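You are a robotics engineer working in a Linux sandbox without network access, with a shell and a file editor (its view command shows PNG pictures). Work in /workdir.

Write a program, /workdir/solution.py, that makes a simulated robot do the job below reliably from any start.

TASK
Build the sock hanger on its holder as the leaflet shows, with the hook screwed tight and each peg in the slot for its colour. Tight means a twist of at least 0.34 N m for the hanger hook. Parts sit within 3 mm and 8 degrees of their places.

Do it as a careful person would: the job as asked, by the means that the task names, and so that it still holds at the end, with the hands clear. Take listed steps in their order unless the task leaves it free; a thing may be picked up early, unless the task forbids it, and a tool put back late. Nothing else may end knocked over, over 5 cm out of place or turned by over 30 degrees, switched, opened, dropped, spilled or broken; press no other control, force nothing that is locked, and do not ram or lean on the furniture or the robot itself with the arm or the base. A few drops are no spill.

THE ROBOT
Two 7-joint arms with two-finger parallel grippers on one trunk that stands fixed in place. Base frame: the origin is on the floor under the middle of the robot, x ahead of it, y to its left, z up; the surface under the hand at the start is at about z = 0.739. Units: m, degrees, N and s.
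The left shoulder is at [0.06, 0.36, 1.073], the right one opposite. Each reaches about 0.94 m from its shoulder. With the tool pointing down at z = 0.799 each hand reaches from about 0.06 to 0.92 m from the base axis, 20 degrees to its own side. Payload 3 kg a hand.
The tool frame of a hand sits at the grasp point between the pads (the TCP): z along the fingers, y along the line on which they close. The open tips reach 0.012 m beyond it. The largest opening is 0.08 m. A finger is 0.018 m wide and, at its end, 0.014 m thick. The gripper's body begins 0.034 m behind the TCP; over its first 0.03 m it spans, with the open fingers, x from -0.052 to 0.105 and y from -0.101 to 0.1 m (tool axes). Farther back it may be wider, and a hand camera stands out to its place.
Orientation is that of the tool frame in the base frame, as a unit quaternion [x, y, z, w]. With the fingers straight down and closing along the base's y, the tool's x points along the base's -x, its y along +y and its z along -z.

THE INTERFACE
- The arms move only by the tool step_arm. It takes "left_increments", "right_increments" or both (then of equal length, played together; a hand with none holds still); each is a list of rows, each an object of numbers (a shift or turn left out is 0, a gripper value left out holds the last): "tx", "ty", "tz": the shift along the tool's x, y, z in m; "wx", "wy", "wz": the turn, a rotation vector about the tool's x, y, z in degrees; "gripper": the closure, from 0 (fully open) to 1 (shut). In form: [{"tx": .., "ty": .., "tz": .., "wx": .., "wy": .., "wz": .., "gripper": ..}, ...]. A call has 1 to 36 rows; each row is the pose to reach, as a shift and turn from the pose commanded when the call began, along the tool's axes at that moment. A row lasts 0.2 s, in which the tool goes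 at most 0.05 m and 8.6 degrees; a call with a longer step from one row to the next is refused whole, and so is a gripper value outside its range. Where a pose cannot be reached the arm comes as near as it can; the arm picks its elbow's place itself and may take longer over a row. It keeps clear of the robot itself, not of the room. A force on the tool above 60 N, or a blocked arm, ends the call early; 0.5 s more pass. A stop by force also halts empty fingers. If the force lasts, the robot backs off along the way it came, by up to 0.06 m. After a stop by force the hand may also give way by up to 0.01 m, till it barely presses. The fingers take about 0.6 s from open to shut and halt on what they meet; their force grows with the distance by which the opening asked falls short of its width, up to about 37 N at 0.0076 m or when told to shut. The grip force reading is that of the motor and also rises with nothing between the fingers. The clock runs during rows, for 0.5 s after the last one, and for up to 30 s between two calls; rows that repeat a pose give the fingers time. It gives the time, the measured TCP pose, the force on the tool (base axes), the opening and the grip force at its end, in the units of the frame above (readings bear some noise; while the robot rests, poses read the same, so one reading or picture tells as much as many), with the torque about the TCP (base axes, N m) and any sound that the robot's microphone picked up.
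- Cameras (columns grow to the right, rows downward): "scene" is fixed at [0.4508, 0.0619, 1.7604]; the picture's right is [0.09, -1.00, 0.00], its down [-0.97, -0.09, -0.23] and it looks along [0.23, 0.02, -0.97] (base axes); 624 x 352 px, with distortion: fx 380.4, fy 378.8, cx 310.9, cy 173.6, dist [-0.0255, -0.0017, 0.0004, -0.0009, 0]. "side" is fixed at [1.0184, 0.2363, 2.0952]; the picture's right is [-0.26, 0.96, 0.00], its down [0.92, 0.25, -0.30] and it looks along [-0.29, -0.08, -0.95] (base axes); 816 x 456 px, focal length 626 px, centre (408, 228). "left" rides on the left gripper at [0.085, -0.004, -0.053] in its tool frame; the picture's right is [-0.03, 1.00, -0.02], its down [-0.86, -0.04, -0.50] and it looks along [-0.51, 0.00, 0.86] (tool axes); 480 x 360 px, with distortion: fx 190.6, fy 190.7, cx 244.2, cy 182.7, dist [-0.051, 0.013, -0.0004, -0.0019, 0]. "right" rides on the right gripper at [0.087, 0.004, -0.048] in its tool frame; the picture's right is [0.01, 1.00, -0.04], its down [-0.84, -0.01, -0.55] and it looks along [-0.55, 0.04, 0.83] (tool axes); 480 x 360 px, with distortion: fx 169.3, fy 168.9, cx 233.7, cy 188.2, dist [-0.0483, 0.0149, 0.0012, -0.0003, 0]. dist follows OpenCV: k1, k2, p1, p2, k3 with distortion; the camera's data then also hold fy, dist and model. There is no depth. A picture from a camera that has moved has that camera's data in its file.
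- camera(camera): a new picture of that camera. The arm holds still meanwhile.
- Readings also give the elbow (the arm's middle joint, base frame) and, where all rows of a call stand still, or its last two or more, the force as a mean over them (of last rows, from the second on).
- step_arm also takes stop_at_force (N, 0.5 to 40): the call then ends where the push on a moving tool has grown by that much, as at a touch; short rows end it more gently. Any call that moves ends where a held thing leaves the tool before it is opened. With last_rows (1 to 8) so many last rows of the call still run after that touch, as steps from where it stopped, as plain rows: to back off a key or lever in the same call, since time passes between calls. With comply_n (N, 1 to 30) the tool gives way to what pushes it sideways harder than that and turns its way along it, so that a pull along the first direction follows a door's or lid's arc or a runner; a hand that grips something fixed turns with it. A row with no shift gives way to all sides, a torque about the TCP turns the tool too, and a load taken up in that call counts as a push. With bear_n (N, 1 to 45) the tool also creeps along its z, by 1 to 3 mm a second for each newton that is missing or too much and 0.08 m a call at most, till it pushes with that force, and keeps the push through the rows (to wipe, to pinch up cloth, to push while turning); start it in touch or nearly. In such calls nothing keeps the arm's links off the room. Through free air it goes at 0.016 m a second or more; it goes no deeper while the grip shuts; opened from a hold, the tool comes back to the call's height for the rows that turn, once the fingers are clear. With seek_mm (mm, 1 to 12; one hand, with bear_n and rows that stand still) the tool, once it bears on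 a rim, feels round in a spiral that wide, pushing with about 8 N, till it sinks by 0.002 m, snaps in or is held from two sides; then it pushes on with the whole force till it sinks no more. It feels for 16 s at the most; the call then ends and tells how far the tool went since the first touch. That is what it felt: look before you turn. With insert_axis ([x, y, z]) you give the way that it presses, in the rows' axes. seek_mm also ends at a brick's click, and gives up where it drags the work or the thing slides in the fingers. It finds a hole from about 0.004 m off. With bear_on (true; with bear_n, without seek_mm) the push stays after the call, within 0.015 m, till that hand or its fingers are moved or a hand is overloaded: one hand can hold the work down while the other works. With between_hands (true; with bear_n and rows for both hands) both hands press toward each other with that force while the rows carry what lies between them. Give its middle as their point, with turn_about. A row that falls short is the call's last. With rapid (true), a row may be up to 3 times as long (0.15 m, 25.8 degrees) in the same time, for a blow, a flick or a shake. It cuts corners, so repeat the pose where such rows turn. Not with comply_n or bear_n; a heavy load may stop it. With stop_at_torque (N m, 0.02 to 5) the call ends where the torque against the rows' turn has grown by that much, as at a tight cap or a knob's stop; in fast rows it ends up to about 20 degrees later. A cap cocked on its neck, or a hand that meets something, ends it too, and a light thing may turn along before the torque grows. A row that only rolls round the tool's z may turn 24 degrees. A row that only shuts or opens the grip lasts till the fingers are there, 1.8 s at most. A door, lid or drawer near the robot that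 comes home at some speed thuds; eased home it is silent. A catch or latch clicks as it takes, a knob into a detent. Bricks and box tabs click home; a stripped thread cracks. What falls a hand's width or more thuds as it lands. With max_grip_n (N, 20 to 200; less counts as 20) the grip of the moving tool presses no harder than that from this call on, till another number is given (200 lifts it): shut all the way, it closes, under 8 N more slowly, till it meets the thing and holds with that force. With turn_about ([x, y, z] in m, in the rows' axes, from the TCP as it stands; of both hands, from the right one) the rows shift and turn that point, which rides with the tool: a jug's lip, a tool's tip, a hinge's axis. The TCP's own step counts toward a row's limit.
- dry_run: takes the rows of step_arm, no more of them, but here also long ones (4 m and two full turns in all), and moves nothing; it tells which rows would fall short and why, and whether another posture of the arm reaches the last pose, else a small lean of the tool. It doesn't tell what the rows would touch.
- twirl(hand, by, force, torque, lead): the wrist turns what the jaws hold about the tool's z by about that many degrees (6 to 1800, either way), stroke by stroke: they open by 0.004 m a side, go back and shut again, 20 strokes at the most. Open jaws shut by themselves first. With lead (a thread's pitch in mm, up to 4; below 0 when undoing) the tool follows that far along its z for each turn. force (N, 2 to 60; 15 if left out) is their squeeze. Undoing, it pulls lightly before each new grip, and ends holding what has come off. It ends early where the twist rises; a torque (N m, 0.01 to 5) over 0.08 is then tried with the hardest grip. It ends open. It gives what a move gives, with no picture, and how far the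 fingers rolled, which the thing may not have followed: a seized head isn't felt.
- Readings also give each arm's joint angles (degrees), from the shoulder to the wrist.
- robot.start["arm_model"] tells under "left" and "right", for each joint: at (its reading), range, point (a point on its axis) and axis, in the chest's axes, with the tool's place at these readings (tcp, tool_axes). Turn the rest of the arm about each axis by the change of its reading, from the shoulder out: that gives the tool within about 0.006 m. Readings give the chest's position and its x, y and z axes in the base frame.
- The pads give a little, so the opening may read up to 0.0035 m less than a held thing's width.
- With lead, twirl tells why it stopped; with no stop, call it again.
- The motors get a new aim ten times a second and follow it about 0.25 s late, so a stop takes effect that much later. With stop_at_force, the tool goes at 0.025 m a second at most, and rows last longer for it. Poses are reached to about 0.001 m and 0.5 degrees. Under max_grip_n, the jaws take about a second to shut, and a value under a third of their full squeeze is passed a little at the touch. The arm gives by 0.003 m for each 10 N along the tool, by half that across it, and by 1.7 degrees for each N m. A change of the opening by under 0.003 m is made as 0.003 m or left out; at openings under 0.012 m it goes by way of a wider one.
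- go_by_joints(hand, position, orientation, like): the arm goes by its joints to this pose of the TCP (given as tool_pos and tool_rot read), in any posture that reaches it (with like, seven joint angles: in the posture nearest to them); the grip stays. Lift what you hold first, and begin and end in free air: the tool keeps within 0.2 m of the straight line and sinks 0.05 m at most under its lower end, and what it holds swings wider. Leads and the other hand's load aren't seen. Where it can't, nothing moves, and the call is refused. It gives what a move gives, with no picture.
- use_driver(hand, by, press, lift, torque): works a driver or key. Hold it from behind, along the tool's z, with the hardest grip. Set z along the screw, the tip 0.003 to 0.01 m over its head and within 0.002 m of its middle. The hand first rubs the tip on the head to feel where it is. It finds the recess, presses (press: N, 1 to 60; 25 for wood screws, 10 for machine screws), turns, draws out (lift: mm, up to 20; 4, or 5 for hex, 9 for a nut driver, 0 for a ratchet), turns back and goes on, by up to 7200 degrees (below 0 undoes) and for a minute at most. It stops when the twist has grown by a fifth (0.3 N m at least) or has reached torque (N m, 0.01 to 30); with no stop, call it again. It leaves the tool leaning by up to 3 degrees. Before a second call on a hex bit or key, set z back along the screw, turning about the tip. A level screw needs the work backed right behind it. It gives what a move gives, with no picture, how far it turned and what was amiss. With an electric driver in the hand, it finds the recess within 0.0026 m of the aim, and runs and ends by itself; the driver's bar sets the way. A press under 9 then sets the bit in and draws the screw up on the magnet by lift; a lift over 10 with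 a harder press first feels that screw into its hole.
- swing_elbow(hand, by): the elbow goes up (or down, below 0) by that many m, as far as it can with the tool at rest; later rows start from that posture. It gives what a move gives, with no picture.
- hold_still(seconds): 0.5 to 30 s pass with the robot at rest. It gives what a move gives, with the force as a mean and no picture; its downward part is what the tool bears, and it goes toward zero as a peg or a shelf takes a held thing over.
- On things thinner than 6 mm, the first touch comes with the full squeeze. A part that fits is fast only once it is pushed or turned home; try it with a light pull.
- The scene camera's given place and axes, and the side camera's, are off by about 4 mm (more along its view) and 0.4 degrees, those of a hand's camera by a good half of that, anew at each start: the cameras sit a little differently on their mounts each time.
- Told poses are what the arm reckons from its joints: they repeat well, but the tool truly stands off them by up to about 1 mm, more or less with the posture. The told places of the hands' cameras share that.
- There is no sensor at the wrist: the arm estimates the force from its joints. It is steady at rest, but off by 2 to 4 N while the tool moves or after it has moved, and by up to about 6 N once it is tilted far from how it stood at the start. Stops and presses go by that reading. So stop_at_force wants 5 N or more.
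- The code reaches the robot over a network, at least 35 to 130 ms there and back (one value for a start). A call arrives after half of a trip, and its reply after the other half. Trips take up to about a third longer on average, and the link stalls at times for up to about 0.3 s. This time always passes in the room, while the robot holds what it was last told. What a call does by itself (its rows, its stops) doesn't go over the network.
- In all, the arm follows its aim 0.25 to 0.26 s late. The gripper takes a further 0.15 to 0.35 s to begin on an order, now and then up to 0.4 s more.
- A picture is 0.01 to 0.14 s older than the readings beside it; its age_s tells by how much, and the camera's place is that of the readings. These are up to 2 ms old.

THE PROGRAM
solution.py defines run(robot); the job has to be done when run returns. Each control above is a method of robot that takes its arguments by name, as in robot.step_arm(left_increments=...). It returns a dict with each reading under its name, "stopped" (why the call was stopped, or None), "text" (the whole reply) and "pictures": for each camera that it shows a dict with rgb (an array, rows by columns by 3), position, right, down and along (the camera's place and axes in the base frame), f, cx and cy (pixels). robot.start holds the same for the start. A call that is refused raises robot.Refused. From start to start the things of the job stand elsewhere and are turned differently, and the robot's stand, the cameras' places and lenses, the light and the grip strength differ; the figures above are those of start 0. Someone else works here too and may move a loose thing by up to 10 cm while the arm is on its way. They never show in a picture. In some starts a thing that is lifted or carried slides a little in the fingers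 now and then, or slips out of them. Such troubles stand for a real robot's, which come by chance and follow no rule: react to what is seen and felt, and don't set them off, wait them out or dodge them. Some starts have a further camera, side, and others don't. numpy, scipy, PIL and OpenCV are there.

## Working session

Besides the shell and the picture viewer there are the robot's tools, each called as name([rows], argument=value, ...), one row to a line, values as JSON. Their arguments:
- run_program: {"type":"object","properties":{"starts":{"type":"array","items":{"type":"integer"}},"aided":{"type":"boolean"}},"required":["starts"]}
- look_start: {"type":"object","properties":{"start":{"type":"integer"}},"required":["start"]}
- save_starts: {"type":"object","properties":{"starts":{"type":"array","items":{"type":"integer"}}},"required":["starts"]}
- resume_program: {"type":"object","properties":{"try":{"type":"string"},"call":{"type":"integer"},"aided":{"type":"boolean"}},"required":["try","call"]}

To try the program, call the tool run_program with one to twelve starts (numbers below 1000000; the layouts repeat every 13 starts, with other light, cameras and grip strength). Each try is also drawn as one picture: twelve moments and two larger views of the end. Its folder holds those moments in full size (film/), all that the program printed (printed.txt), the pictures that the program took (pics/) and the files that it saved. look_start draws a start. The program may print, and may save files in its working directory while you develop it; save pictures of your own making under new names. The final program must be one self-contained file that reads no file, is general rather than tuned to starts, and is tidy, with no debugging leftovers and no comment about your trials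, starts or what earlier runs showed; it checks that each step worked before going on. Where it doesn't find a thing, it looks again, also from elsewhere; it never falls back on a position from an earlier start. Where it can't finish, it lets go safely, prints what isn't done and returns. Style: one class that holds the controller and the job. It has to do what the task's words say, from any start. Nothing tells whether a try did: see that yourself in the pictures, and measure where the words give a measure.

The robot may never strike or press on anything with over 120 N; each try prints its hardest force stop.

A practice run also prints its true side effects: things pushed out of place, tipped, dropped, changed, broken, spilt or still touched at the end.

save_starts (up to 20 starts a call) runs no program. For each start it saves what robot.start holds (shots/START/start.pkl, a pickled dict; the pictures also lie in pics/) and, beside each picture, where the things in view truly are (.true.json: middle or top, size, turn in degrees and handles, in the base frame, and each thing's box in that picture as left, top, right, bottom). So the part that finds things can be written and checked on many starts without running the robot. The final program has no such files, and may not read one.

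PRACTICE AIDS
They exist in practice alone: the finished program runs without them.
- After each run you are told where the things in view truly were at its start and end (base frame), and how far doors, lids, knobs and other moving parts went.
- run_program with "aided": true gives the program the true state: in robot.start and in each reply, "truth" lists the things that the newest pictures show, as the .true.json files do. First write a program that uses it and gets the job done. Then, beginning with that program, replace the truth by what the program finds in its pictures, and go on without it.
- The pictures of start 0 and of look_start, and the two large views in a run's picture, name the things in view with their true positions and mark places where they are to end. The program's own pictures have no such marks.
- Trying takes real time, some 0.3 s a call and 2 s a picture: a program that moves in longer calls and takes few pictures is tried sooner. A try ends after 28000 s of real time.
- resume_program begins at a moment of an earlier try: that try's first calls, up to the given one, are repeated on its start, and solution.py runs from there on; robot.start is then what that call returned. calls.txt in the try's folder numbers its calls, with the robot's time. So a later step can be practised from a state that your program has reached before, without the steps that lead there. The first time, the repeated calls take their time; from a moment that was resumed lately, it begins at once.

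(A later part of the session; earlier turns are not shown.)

```bash
cd /workdir && head -c 28000 src/p6_job.py
```

```text
# ------------------------------------------------------------------------------ the job

class HangerBuilder:
    """Drives the arms and builds the hanger."""

    def __init__(self, robot):
        self.robot = robot
        self.reading = robot.start
        self.mounts = {hand: np.eye(4) for hand in HANDS}
        self.balances = {hand: np.ones(3) for hand in HANDS}
        self.table, self.scale = TABLE_HEIGHT, 1.0
        self.holder = self.leaflet = self.ground = None
        self.parts, self.seats, self.failed_moves = [], [], []
        self.load = None
        self.aims = {hand: self.tool(hand) for hand in HANDS}

    # Moving

    def tool(self, hand):
        pose = shift(self.reading[hand + "_tool_pos"])
        pose[:3, :3] = Rotation.from_quat(self.reading[hand + "_tool_rot"]).as_matrix()
        return pose

    def opening(self, hand):
        return self.reading[hand + "_grip_width"]

    def play(self, hand, poses, opening=None, **options):
        """Runs the tool through the poses; tells whether nothing stopped it."""
        for first in range(0, len(poses), 20):
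            some = poses[first:first + 20]
            rows = rows_for(self.aims[hand], some)
            if opening is not None:
                rows = [{**row, "gripper": float(np.clip(1 - opening / FULL_OPENING, 0, 1))} for row in rows]
            self.reading = self.robot.step_arm(**{hand + "_increments": rows}, **options)
            if self.load and self.load.hand == hand:
                self.load.part.pose = self.tool(hand) @ self.load.in_tool
            followed = not self.reading["stopped"] and "bear_n" not in options and self.arrived(hand, some[-1])
            self.aims[hand] = blend(some[-1], self.tool(hand), 0.3 if followed else 1.0)
            if self.reading["stopped"]:
                return False
        return True

    def go(self, hand, target, step=0.04, **options):
        return self.play(hand, route(hand, self.aims[hand], target, step), **options)

    def grip(self, hand, opening):
        return self.play(hand, [self.aims[hand]], opening)

    def hover(self, hand, pose, height):
        """A pose at least that far over another, where the hand may open wide."""
        heights = self.surroundings()[-1]
        return shift(max(height, lift_needed(hand, pose[None], FULL_OPENING, heights)[0] + 5 * MM) * Z) @ pose

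    def press(self, hand, target, friction):
        """Lowers the tool against up to that much friction until it bottoms; gives its height over the target."""
        if self.go(hand, shift(4 * MM * Z) @ target, 5 * MM, stop_at_force=friction):
            self.go(hand, shift(-(5 + friction / 4) * MM * Z) @ target, 2 * MM, stop_at_force=6 + friction / 6)
        self.relax(hand)
        return self.tool(hand)[2, 3] - target[2, 3]

    def relax(self, hand):
        """Takes the push off a tool that bears on something, and leaves it where it is."""
        push, here = self.reading[hand + "_ft_force"][2], self.tool(hand)
        if push > 5:
            self.aims[hand] = shift(-GIVE_PER_NEWTON * (push - 2) * Z) @ here
            self.go(hand, here)

    def feel_in(self, hand):
        """Feels round for the hole on whose rim the load bears."""
        down = -self.aims[hand][2, :3]
        self.play(hand, [self.aims[hand]] * 3, bear_n=10, seek_mm=4, insert_axis=down.tolist())
        self.relax(hand)

    def others(self, *parts):
        return [other for other in self.parts if all(other is not part for part in parts)]

    def surroundings(self, *but):
        return relief(self.others(*but), self.table, self.scale)

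    def path_to(self, hand, target):
        """Poses that lead to the target over everything that is in the way."""
        start, load = self.aims[hand], self.load if self.load and self.load.hand == hand else None
        heights = self.surroundings(load and load.part)[-1]
        line = np.array([start] + route(hand, start, target, 0.015))
        lifts = np.max([lift_needed(hand, line, opening, heights) for opening in (0.01, 0.045, FULL_OPENING)], 0)
        if load:
            points = apply(load.in_tool, self.scale * part_points(load.part.kind))
            lifts = np.maximum(lifts, depth_in(heights, placed(line, points)).max(1))
        level = (line[:, 2, 3] + lifts).max() + 0.012 if len(line) > 3 else 0
        corners = [start] + [shift(max(level - pose[2, 3], 0) * Z) @ pose for pose in (start, target)] + [target]
        legs = [route(hand, a, b) + [b] for a, b in zip(corners, corners[1:]) if not np.allclose(a, b)]
        return sum(legs, [])[:-1] or [target]

    def arrived(self, hand, target):
        distance, angle = gap(self.tool(hand), target)
        return distance < 5 * MM and angle < 3

    def is_parked(self, hand):
        return np.linalg.norm(self.tool(hand)[:3, 3] - PARKED * (1, SIDES[hand], 1)) < 0.03

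    def park(self, hand):
        if not self.is_parked(hand):
            self.play(hand, self.path_to(hand, pointing_down(PARKED * (1, SIDES[hand], 1))))

    def travel(self, hand, target, opening=None):
        """Takes a hand to a pose in free air, with the other hand out of the way."""
        self.park(HANDS[hand == "left"])
        return self.play(hand, self.path_to(hand, target), opening) and self.arrived(hand, target)

    # Looking

    def look(self, hand):
        picture = self.robot.camera(camera=hand)["pictures"][hand]
        return make_view(picture, hand, self.tool(hand), self.opening(hand), self.mounts[hand], self.balances[hand])

    def look_at(self, point, distance, yaw=0.0, pitch=0.0, hands=HANDS):
        """A picture of a point from about that distance, with the tool turned about so."""
        options = np.array(list(product(range(-40, 41, 20), (-10, 0, 10, 20, 30), (20, 30, 40), (1, 1.25, 1.6, 2, 2.6))))
        tools = np.array([pointing_down(point, yaw + more, lean)
                          @ shift(-CAMERA_IN_TOOL - times * distance * turn(Y, -angle)[:3, 2])
                          for more, lean, angle, times in options])
        prices = np.abs(options - (0, pitch, 30, 1)) @ (1 / 20, 1 / 10, 1 / 20, 6)
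        maps = self.surroundings()
        costs = np.array([prices + pose_costs(hand, shift(-0.02 * Z) @ tools, FULL_OPENING, maps)
                          + 2 * self.is_parked(hand) for hand in hands])
        number, best = np.unravel_index(costs.argmin(), costs.shape)
        if np.isfinite(costs.min()):
            self.travel(hands[number], tools[best], FULL_OPENING)
        return self.look(hands[number])

    def overview(self, attempt):
        """Pictures of the whole table, from somewhat other places at each attempt."""
        views = []
        for hand, x, y in OVERVIEW:
            place = (x, y, 1.05) + 0.05 * np.sin(2 * attempt) * (X + Y)
            self.travel(hand, pointing_down(place, 0, -10), FULL_OPENING)
            views.append(self.look(hand))
        return views

    def survey(self):
        """Finds the holder, calibrates the hand cameras on it and finds all other things."""
        views = []
        for attempt in range(3):
            views += self.overview(attempt)
            for hand in HANDS:
                self.balances[hand][:] = white_balance([view.rgb for view in views if view.hand == hand])
            if self.holder is None:
                views += self.calibrate(views)
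            if self.holder is not None:
                self.parts = [self.holder] + find_racks(views, self.table, self.scale)
                self.leaflet = find_leaflet(views, self.table, self.scale, self.parts)
                pegs = [part for part in self.parts if part.kind == "peg"]
                tops = [colour_at(views, apply(peg.pose, MM * SIZE.head_height * Z)) for peg in pegs]
                if self.leaflet is not None and sum(top is not None for top in tops) == 12:
                    break
        else:
            raise RuntimeError("the holder, the racks or the leaflet can't be found")
        for peg, colour in zip(pegs, share_out_colours(tops)):
            peg.colour = colour
        self.parts.append(self.leaflet)
        missing = []
        for kinds, colour in ((["hub", "hook"], "teal"), (["arm"] * 4, "white")):
            for part in find_loose(kinds, colour, views, self.table, self.scale, self.parts):
                self.parts.append(part)
                kinds.remove(part.kind)
            missing += [new_part(kind, self.holder.pose, colour) for kind in kinds]
        self.ground = table_top(self.parts, self.holder.pose[:3, 3], self.scale)
        for part in missing:
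            self.search(part)

    def calibrate(self, views):
        """Measures the holder, the kit's scale and the cameras' mounts from close by."""
        found = fit_holder(holder_guesses(views), views)
        if found.share < 0.45:
            return []
        pose = found.holder.pose
        leaflet = find_leaflet(views, pose[2, 3], found.scale, [found.holder])
        self.parts = [part for part in (found.holder, leaflet) if part is not None]
        close = [self.look_at(apply(pose, 0.04 * Z), distance, SIDES[hand] * yaw, pitch, [hand]) for hand in HANDS
                 for distance, yaw, pitch in ((0.21, 45, 0), (0.21, 0, 20), (0.19, -45, 0), (0.21, -120, 0))]
        found = fit_holder([shift(lift * MM * Z) @ pose for lift in (-7, 0, 7)], views + close)
        if found.share > 0.55:
            self.holder, self.scale, self.table = found.holder, found.scale, found.holder.pose[2, 3]
            for hand in HANDS:
                self.mounts[hand][:] = found.mounts[hand]
        return close

    def read_leaflet(self):
        for yaw in (0, 25, -25):
            order = read_plan(self.look_at(apply(self.leaflet.pose, PLAN_VIEW), 0.2, yaw, 15), self.leaflet)
            if order is not None:
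                return order
        raise RuntimeError("the leaflet's colours can't be read")

    def lay_out(self, colours):
        """The seats of all parts, grouped in the leaflet's steps."""
        s, size = SIZE, self.scale * MM

        def seat(kind, colour, name, on, place, depth, yaw=0):
            return new_place(turn(Z, yaw) @ shift(size * place), on, size * depth, kind=kind, colour=colour, name=name)

        holder = new_place(self.holder.pose, part=self.holder)
        hub = seat("hub", "teal", "hub", holder, (s.socket_top - s.hub_bottom) * Z, s.hub_bottom)
        arm_place = (s.hub_hole_at - s.tenon_at) * X + s.arm_seat * Z
        arms = [seat("arm", "white", f"arm {n + 1}", hub, arm_place, s.hub_top - s.arm_seat, 90 * n) for n in range(4)]
        hook_height = s.arm_seat + s.arm_top
        hook = seat("hook", "teal", "hook", hub, hook_height * Z, s.stud_top - hook_height)
        pegs = [[seat("peg", colour, f"{colour} peg of {arm.name}", arm,
                      (s.slot_first + slot * s.slot_pitch) * X + s.arm_top * Z, s.peg_length) for arm in arms]
                for slot, colour in enumerate(colours)]
        return [[hub], arms, [hook], *pegs]

    def with_pegs(self, part):
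        """A part together with the pegs that hang in it."""
        return [part] + [peg for peg in self.parts if peg.carrier is part]

    def refit(self, body, views, freedom, guesses=None, pivot=None):
        """Fits parts anew from guessed poses of the first one; tells whether the pictures show them."""
        trials = [[new_part(part.kind, guess @ inverse(body[0].pose) @ part.pose) for part in body]
                  for guess in guesses or [body[0].pose]]
        results = [fit(trial, views, self.scale, freedom, (6, 4, 3, 2, 2), self.others(*body),
                       None if pivot is None else shift(apply(trial[0].pose, pivot))) for trial in trials]
        shares = [result.share * (result.count >= 12) for result in results]
        if max(shares) > 0.55:
            for part, found in zip(body, trials[np.argmax(shares)]):
                part.pose = found.pose
        return max(shares) > 0.55

    def follow(self, place, views):
        """Measures anew a part that sits in its place, within the play that it has there."""
        part, tenon = place.part, self.scale * MM * SIZE.tenon_at * X
        if part.kind == "rack":
            return self.refit(self.with_pegs(part), views, (2, 2, 0, 0, 0, 1.5))
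        if part.kind != "arm":
            turns = [pose_of(place) @ turn(Z, angle) for angle in (0, -2, 2)]
            return self.refit([part], views, (0.5, 0.5, 0, 0, 0, 1.5), turns)
        swings = [pose_of(place) @ shift(tenon) @ turn(Z, angle) @ shift(-tenon) for angle in range(-9, 10, 3)]
        return self.refit(self.with_pegs(part), views, (1.5, 1.5, 0, 0, 0, 2), [part.pose] + swings, tenon)

    def shows_colour(self, part, views):
        if part.kind == "peg" and part.pose[2, 2] > 0.9:
            rgb = colour_at(views, apply(part.pose, MM * SIZE.head_height * Z))
            return rgb is not None and nearest_colour(rgb) == part.colour
        matches = [evidence(view, part.colour, self.table, self.scale, self.others(part)) for view in views]
        score, area = silhouette_score(part, views, matches, self.scale)
        return score > 0.2 * area

    def confirm(self, part, views):
        """Tells whether a loose part still is about where it was, and measures it anew."""
        if part.carrier is not None:
            shown = self.refit(self.with_pegs(part.carrier), views, (3, 3, 0, 0, 0, 2))
        else:
            lean = 0 if is_upright(part) else 1
            shown = self.refit([part], views, (4, 4, lean / 5, lean, lean, 4), look_alikes(part))
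        return shown and self.shows_colour(part, views)

    def search(self, part):
        """Looks for a part that isn't where it was thought to be: first around there, then all over the table."""
        rack, near, tried = part.carrier, np.r_[part.pose[:2, 3], self.table], []
        self.parts = self.others(part) if rack is None else self.parts
        views = [self.look_at(near, 0.3, yaw) for yaw in (-70, 70)]
        if rack is not None and rack.kind == "rack":
            if refind_rack(self.with_pegs(rack), views, self.table, self.scale, self.parts) and self.confirm(part, views):
                return True
        self.parts, part.carrier = self.others(part), None
        for attempt in range(3):
            views += self.overview(attempt - 1) if attempt else []
            ground = cv2.dilate(self.ground, np.ones((61 + 70 * attempt,) * 2))
            places = colour_spots(part.colour, views, near, ground, self.scale, self.parts)
            for place in [place for place in places if all(np.linalg.norm(place - other) > 0.04 for other in tried)][:3]:
                close = [self.look_at(place, 0.16, yaw) for yaw in (-110, 0, 110)]
                part.pose = find_tumbled(part, close, place, self.table, self.scale, self.parts)
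                if part.pose is not None:
                    self.take_note(part, close[-1])
                    return True
                views += close
                tried += [place] if attempt else []
        return False

    def take_note(self, part, view):
        """Adds a part that was found again; a peg may have dropped into a slot, and its own slot is as good as any."""
        empty = [seat for seat in self.seats if seat.kind == "peg" and seat.part is None]
        for slot in self.rack_slots() + empty if part.kind == "peg" and part.pose[2, 2] > 0.95 else ():
            *aside, height = (inverse(pose_of(slot)) @ part.pose)[:3, 3]
            if np.linalg.norm(aside) < 8 * MM and -5 * MM < height < 50 * MM:
                part.pose, part.carrier = shift(max(height, 0) * Z) @ pose_of(slot), slot.on.part
                self.parts.append(part)
                if slot.colour == part.colour and (self.sits(part, slot, view) or height < 15 * MM):
                    slot.part = part
                return
        self.parts.append(part)

    # Planning

    def rack_slots(self):
        """The empty slots of the racks."""
        slots = [new_place(local, new_place(rack.pose, part=rack), self.scale * MM * SIZE.peg_length, colour=None)
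                 for rack in self.parts if rack.kind == "rack" for local in rack_places(np.eye(4), self.scale)]
        return [slot for slot in slots if all(gap(pose_of(slot), other.pose)[0] > 0.015 for other in self.parts)]

    def stations(self, part, maps):
        """Places where a part can be put down to be taken anew, each with a way round for it."""
        places = []
        if part.kind != "peg" or part.pose[2, 2] < 0.9:
            spots = map(new_place, free_spots(part, maps, self.ground, self.holder.pose[:3, 3], self.scale))
            places += [(spot, way) for spot in spots for way in ways_down(part.kind, spot.local, self.scale)]
        if part.kind == "peg":
            places += product(self.rack_slots(), ways_in("peg"))
        return places

    def way_out(self, part, others):
        """The shift that gets a part out from under the others, or None."""
        if part.carrier is not None:
            return 0 * Z
        roofs, walls = (relief([other for other in others if other.kind not in kinds], self.table, self.scale)[0]
                        for kinds in (["holder"], ["hub", "arm", "hook"]))
        return way_free(part, self.scale, roofs, walls, self.holder.pose[:3, 3])

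    def taking_costs(self, part, grips, *more):
        """Costs by hand and grip of taking a part from among the others, and more."""
        others = self.others(part) + list(more)
        way = self.way_out(part, others)
        if way is None:
            return np.full((len(HANDS), len(grips.poses)), np.inf)
        poses = [shift(share * way) @ part.pose for share in np.linspace(0, 1, 5 if way.any() else 1)]
        costs = holding_costs(poses, grips, relief(others, self.table, self.scale)).max(0) + REGRIP_COST * way.any()
        for failed in self.failed_moves:
            if failed.part is part:
                costs[HANDS.index(failed.hand)] += [3 * (gap(grip, failed.grip)[1] < 8) for grip in grips.poses]
        return costs

    def plan(self, part, seats, aside=False):
        """For each seat, the part's next move on its cheapest way there.

        With aside, that move ends on a spot that will stay clear of the hanger.
        """
        grips, maps = firm_grips(part.kind, self.scale), self.surroundings(part)
        start = self.taking_costs(part, grips)
        ends = [[(seat, way) for way in ways_in(part.kind)] for seat in seats]
        goals = [ending_costs(ways, grips, maps) + fitting_costs(part.kind, ways, grips) for ways in ends]
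        moves = [cheapest_move(part, grips, ways, start + costs + (np.inf if aside else 0)) for ways, costs in zip(ends, goals)]
        if max(move.cost for move in moves) < 2 * REGRIP_COST:
            return moves
        if aside:
            maps = relief(self.others(part) + [stand_in(seat) for seat in self.seats[:5]], self.table, self.scale)
        stops = self.stations(part, maps)
        stop_costs = ending_costs(stops, grips, maps)
        onward = np.array([onward_costs(costs, stops, stop_costs) for costs in goals])[..., None, None]
        moves = [cheapest_move(part, grips, stops, start + stop_costs + rest, move) for move, rest in zip(moves, onward)]
        if min(move.cost for move in moves) < ROUGH_COST or part.carrier is not None:
            return moves
        grips = rough_grips(part, self.scale)
        best = np.argsort(self.taking_costs(part, grips).min(0))[:60]
        grips = grip_set(*(values[best] for values in vars(grips).values()))
        totals = self.taking_costs(part, grips) + ending_costs(stops, grips, maps) + ROUGH_COST / 2
        totals[[place.on is not None or angle_between(place.local[2, :3], part.pose[2, :3]) > 1 for place, _ in stops]] = np.inf
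        return [cheapest_move(part, grips, stops, totals + rest.clip(0, ROUGH_COST), move) for move, rest in zip(moves, onward)]

    def hemmed_in_by(self, seat, loose):
        """The loose parts that will be hard to take once a seat is filled."""
        near = [part for part in loose if seat.kind in ("hub", "arm") and part.kind in ("arm", "hook")
                and gap(part.pose, pose_of(seat))[0] < 0.28]
        return [part for part, grips in ((part, firm_grips(part.kind, self.scale)) for part in near)
                if self.taking_costs(part, grips, stand_in(seat)).min() >= self.taking_costs(part, grips).min() + 5]

    def next_move(self, seats):
        """The move to make for a step's empty seats, with the loose parts shared out among them, or None."""
        loose = self.others(*(seat.part for seat in self.seats))
        wanted = [part for part in loose if (part.kind, part.colour) == (seats[0].kind, seats[0].colour)]
        in_the_way = [self.hemmed_in_by(seat, loose) for seat in seats]
        options = [self.plan(part, seats) for part in wanted]
        costs = np.reshape([[min(move.cost, 1000) for move in row] for row in options], (-1, len(seats)))
        allowed = [(i, j) for i, j in np.argwhere(costs < 1000) if all(part is wanted[i] for part in in_the_way[j])]
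        shared_out = [pair for pair in zip(*linear_sum_assignment(costs)) if pair in allowed and costs[pair] < ROUGH_COST / 2]
        if allowed:
            i, j = max(shared_out, key=costs.item) if shared_out else min(allowed, key=costs.item)
            return options[i][j]
        moves = [move for part in loose if any(part is other for other in sum(in_the_way, [])) for move in
                 self.plan(part, [seat for seat in self.seats if seat.kind == part.kind and seat.part is None], aside=True)]
        moves = [move for move in moves if np.isfinite(move.cost)] or [options[i][j] for i, j in np.argwhere(costs < 1000)]
        return min(moves, key=lambda move: move.cost, default=None)

    # Handling parts

    def holding(self):
        return self.opening(self.load.hand) > 2.5 * MM

    def reach_for(self, hand, target, opening):
        """Brings the open fingers down round a part; tells whether nothing was in their way."""
        self.grip(hand, opening)
        if self.go(hand, shift(0.04 * Z) @ target, 0.02):
            self.go(hand, target, 5 * MM, stop_at_force=9)
        return gap(self.tool(hand), target)[0] < 3 * MM

    def pick(self, move):
        """Takes the part; gives None if it has to be planned for anew, else whether it is held."""
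        hand, part = move.hand, move.part
        if not self.travel(hand, self.hover(hand, part.pose @ move.grip, 0.06), FULL_OPENING):
            return False
        if not self.confirm(part, [self.look(hand)]):
            self.search(part)
            return None
        target, way = part.pose @ move.grip, self.way_out(part, self.others(part))
        if way is None or np.isinf(pose_costs(hand, target[None], move.opening, self.surroundings(part))[0]):
            return None
        if self.reach_for(hand, target, move.opening):
            self.grip(hand, 0.0)
            self.load = Record(move=move, part=part, hand=hand, in_tool=inverse(move.grip), way_out=way)
            if self.holding() and (move.rough or abs(self.opening(hand) - move.width) < 3.5 * MM):
                return True
        self.let_go(move)
        return False

    def lift_out(self, move):
        hand, part = move.hand, move.part
        if self.load.way_out.any():
            self.go(hand, shift(DRAG_HEIGHT * Z) @ self.aims[hand], 5 * MM, stop_at_force=6)
            self.go(hand, shift(self.load.way_out) @ self.aims[hand], 5 * MM, stop_at_force=10)
        self.go(hand, shift((0.025 if part.carrier is None else 0.085) * Z) @ self.aims[hand], 0.012)
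        part.carrier = None

    def aim(self, move):
        """Brings the load over its place by a picture that shows both; gives the tool's end pose, or None."""
        hand, part, place = move.hand, move.part, move.place
        above = shift((0.03 if place.on is None else place.depth + 8 * MM) * Z)
        target = pose_of(place) @ move.way @ inverse(self.load.in_tool)
        for _ in range(3):
            if not (self.holding() and self.travel(hand, above @ target) and self.holding()):
                return None
            if place.on is None:
                return target
            view = self.look(hand)
            self.load.in_tool = measure_held(part, view, self.scale, self.others(part))
            self.follow(place.on, [view])
            before, target = target, pose_of(place) @ move.way @ inverse(self.load.in_tool)
            distance, angle = gap(before, target)
            if distance < 4 * MM and angle < 3:
                break
            nearly_in = shift((3 * MM + place.depth / 6) * Z) @ target
            if np.isinf(pose_costs(hand, nearly_in[None], move.opening, self.surroundings(part))[0]):
                return None
        self.play(hand, route(hand, self.aims[hand], above @ target, 5 * MM) + [above @ target])
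        return target if self.holding() else None

    def insert(self, move, target):
        """Lowers the load into its place, feeling for the way where it catches; tells whether it went in."""
        hand, place = move.hand, move.place
        if place.on is None:
            self.press(hand, target, 7)
            return self.holding()
        if move.part.kind == "peg":
            # Once in the push fit, a peg can't be drawn back without lifting the hanger.
            self.go(hand, shift(PUSH_FIT_LENGTH * Z) @ target, 5 * MM, stop_at_force=7)
            entered = self.tool(hand)[2, 3] - target[2, 3] < PUSH_FIT_LENGTH + 0.01
            if entered and self.holding():
                self.press(hand, target, 30 if place.on.part.kind == "arm" else 7)
            return entered
        if move.part.kind == "hook":
            target = shift((place.depth - MM) * Z) @ target
        left = self.press(hand, target, 7)
        if left > 2.5 * MM and self.holding():
            self.feel_in(hand)
            left = self.press(hand, shift((self.tool(hand) - target)[:3, 3] * (1, 1, 0)) @ target, 15)
        return left < 2.5 * MM and self.holding()

    def deliver(self, move):
        """Puts the load in its place, aiming anew each time that it misses; tells whether it is in."""
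        for _ in range(3):
            target = self.aim(move)
            if target is None:
                return False
            if self.insert(move, target):
                return True
            self.go(move.hand, shift((move.place.depth + 8 * MM) * Z) @ self.aims[move.hand], 0.012)
        return False

    def put_aside(self, move):
        """Changes a move so that it puts the load down to be taken anew, and does so; tells whether it is down."""
        maps = self.surroundings(move.part)
        stops = self.stations(move.part, maps)
        tools = np.reshape([pose_of(place) @ way @ inverse(self.load.in_tool) for place, way in stops], (-1, 4, 4))
        costs = pose_costs(move.hand, shift(3 * MM * Z) @ tools, move.opening, maps)
        while self.holding() and np.isfinite(costs).any():
            best = costs.argmin()
            move.place, move.way = stops[best]
            if self.deliver(move):
                return True
            costs[np.linalg.norm((tools - tools[best])[:, :3, 3], axis=1) < 0.04] = np.inf
        return False

    def let_go(self, move):
        self.load = None
        if self.opening(move.hand) < move.opening - 2 * MM:
            self.grip(move.hand, max(move.opening, self.opening(move.hand) + 8 * MM))
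        self.go(move.hand, self.hover(move.hand, self.aims[move.hand], 0.045), 0.015)

    def twist(self, hand):
        return self.reading[hand + "_wrist_torque"][2]

    def tighten(self, hand, idle_twist):
        """Turns the held hook on by single degrees; tells whether the twist rose to tight."""
        for _ in range(25):
            self.play(hand, [self.aims[hand] @ turn(Z, 1.0)])
            twists = [self.twist(hand) - idle_twist]
            while len(twists) < 3 and np.mean(twists) > TIGHT_TWIST - 0.1:
                self.play(hand,
```

```bash
cd /workdir && tail -c +28001 src/p6_job.py
```

```text
 [self.aims[hand]])
                twists.append(self.twist(hand) - idle_twist)
            if len(twists) == 3 and np.mean(twists) > TIGHT_TWIST:
                return True
        return False

    def screw(self, move):
        """Runs the hook down the stud in half turns, letting go of its ring to go back; tells whether it is tight."""
        hand, hook, idle_twists = move.hand, move.part, [self.twist(move.hand)]
        pose = shift([*pose_of(move.place)[:2, 3], hook.pose[2, 3]]) @ turn(Z, heading(hook.pose[:3, 0]))
        grip = inverse(pose) @ self.aims[hand]
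        for stroke in range(22):
            by = max(SIDES[hand] * posture(hand, pose @ grip).roll + 100, 10)
            turns = [pose @ turn(Z, -angle) @ shift(-self.scale * THREAD_LEAD * angle / 360 * Z)
                     for angle in np.linspace(0, by, int(by / 8) + 2)]
            if self.play(hand, [shift(-MM * Z) @ turned @ grip for turned in turns], stop_at_torque=0.3):
                idle_twists.append(self.twist(hand))
            elif self.holding() and self.tighten(hand, np.median(idle_twists)):
                return True
            pose = shift(turns[-1][:3, 3]) @ turn(Z, heading(hook.pose[:3, 0]))
            grip = max((move.grip, move.grip @ turn(Z, 180)), key=lambda g: SIDES[hand] * posture(hand, pose @ g).roll)
            load, self.load, hook.pose = self.load, None, pose
            self.grip(hand, 0.06)
            self.go(hand, pose @ grip)
            if stroke % 3 == 1 and self.refit([hook], [self.look(hand)], (0.3, 0.3, 3, 0, 0, 5)):
                pose = shift([*pose[:2, 3], hook.pose[2, 3]]) @ turn(Z, heading(pose[:3, 0]))
                self.go(hand, pose @ grip)
            self.grip(hand, 0.0)
            self.load, load.in_tool = load, inverse(grip)
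            if not self.holding():
                break
        return False

    def height_in_place(self, part, place, view):
        """How far over its place a picture shows the part, or None if it isn't there."""
        self.follow(place.on, [view])
        wanted = pose_of(place)
        if part.kind == "hook":
            wanted = shift(wanted[:3, 3]) @ turn(Z, heading(part.pose[:3, 0]))
        guesses = [shift(z * MM * Z) @ wanted for z in range(0, 30 if part.kind == "peg" else 1, 4)]
        freedom = (2, 2, 2, 0.3, 0.3, 3) if part.kind == "arm" else (0.2, 0.2, 2, 0, 0, 3 * (part.kind != "peg"))
        if not (self.refit([part], [view], freedom, guesses) and self.shows_colour(part, [view]) and is_upright(part)):
            return None
        return part.pose[2, 3] - wanted[2, 3]

    def push_home(self, peg, place):
        """Presses a peg down with the tips of the shut fingers."""
        top = apply(pose_of(place), self.scale * MM * SIZE.head_height * Z)
        tools = np.array([pointing_down(top, yaw, pitch) @ shift(-12 * MM * Z)
                          for yaw, pitch in product(range(0, 360, 10), (0, -15, 15))])
        maps = self.surroundings(peg)
        costs = np.array([pose_costs(hand, tools, 0.0, maps) + self.is_parked(hand) for hand in HANDS])
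        number, best = np.unravel_index(costs.argmin(), costs.shape)
        hand, target = HANDS[number], tools[best]
        if np.isfinite(costs.min()) and self.travel(hand, self.hover(hand, target, 0.045), 0.0):
            self.press(hand, target, 40)
            self.go(hand, self.hover(hand, target, 0.045), 0.015)

    def sits(self, part, place, view):
        """Tells whether the part is in its place, looking again if in doubt; a peg that stands proud is pushed home."""
        for yaw in (0, 60, -60, None):
            height = self.height_in_place(part, place, view)
            if height is not None and abs(height) < (1.8 if part.kind == "peg" else 2.5) * MM:
                part.pose = levelled(shift(-height * Z) @ part.pose)
                return True
            if yaw is None:
                return False
            if height is not None and height > 0 and place.on.part.kind == "arm":
                self.push_home(part, place)
            view = self.look_at(pose_of(place)[:3, 3], 0.16, yaw)

    def carry_out(self, move):
        """Takes a part to its place, and sees that it is there or else where it went."""
        hand, part = move.hand, move.part
        picked = self.pick(move)
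        if not picked:
            self.failed_moves += [move] if picked is False else []
            return
        done = part.kind == "hook" and move.place.on is not None and gap(part.pose, pose_of(move.place))[0] < 0.016
        if not done:
            self.lift_out(move)
            done = self.deliver(move)
        if not done and self.grip(hand, 0.0) and self.holding():
            self.failed_moves.append(move)
            done = self.put_aside(move)
        place = move.place
        if done and part.kind == "hook" and place.on is not None:
            done = self.screw(move)
        self.let_go(move)
        if done and place.on is None and not move.rough:
            part.pose = pose_of(place)
        elif done and place.on is not None and self.sits(part, place, self.look(hand)):
            place.part = part
            part.carrier = place.on.part if part.kind == "peg" else None
        else:
            self.search(part)

    def square_up(self):
        """Lines the hub and the arms up with the holder; they all have some play. Tells whether they are square."""
        hub, *arms = self.seats[:5]
        for attempt in range(9):
            view = self.look_at(apply(self.holder.pose, 0.08 * Z), 0.22, 0, -10)
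            for place in (hub.on, *arms):
                self.follow(place, [view])
            turns = np.abs([heading((inverse(pose_of(hub) @ arm.local) @ arm.part.pose)[:3, 0]) for arm in arms])
            if attempt == 8 or attempt and turns.max() < 0.8 + 0.08 * attempt:
                return turns.max() < 2
            self.swing(arms[turns.argmax()])

    def swing(self, seat):
        """Leads an arm's end between loose fingers to both of the hub's stops and back, which centres it in the hub."""
        centre, grips = pose_of(seat.on), firm_grips("arm", self.scale)
        poses = [centre @ turn(Z, angle) @ seat.local for angle in (SOCKET_PLAY, -SOCKET_PLAY, 0.3)]
        costs = holding_costs([seat.part.pose] + poses, grips, self.surroundings(*self.with_pegs(seat.part))).max(0)
        costs += [[self.is_parked(hand)] for hand in HANDS] + np.where(grips.poses[:, 0, 3] > 0.045, 0, np.inf)
        move = cheapest_move(seat.part, grips, [(seat, np.eye(4))], costs[None])
        if np.isinf(move.cost):
            return
        hand, target = move.hand, seat.part.pose @ move.grip
        if self.travel(hand, self.hover(hand, target, 0.05), move.opening):
            if self.reach_for(hand, target, move.opening):
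                self.grip(hand, move.width + 1.5 * MM)
                for pose in poses:
                    self.go(hand, pose @ move.grip, 3 * MM, stop_at_force=10)
            self.let_go(move)

    # The job

    def do_step(self, seats):
        """Fills the seats of one step of the leaflet."""
        kind, colour, self.failed_moves = seats[0].kind, seats[0].colour, []
        for _ in range(12 + 4 * len(seats)):
            empty = [seat for seat in seats if seat.part is None]
            if not empty:
                return
            move = self.next_move(empty)
            known = sum((part.kind, part.colour) == (kind, colour) for part in self.parts)
            if move is not None:
                self.carry_out(move)
            elif known == len(seats) or not self.search(new_part(kind, self.holder.pose, colour)):
                break
        if any(seat.part is None for seat in seats):
            raise RuntimeError(f"no {colour} {kind} could be brought to its seat")

    def build(self):
        self.survey()
        steps = self.lay_out(self.read_leaflet())
        self.seats = sum(steps, [])
        for seats in steps:
            self.do_step(seats)
        if not self.square_up():
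            raise RuntimeError("the arms don't line up with the holder")

    def work(self):
        """Builds the hanger as far as that can be done, and ends with the hands empty and clear."""
        try:
            self.build()
        except (RuntimeError, self.robot.Refused) as trouble:
            empty = ", ".join(seat.name for seat in self.seats if seat.part is None) if self.seats else "all"
            print(f"The hanger isn't finished: {trouble}. Parts not in place: {empty or 'none'}.")
            if self.load is not None:
                self.put_aside(self.load.move)
                self.let_go(self.load.move)
        for hand in HANDS:
            self.park(hand)


def run(robot):
    HangerBuilder(robot).work()
```

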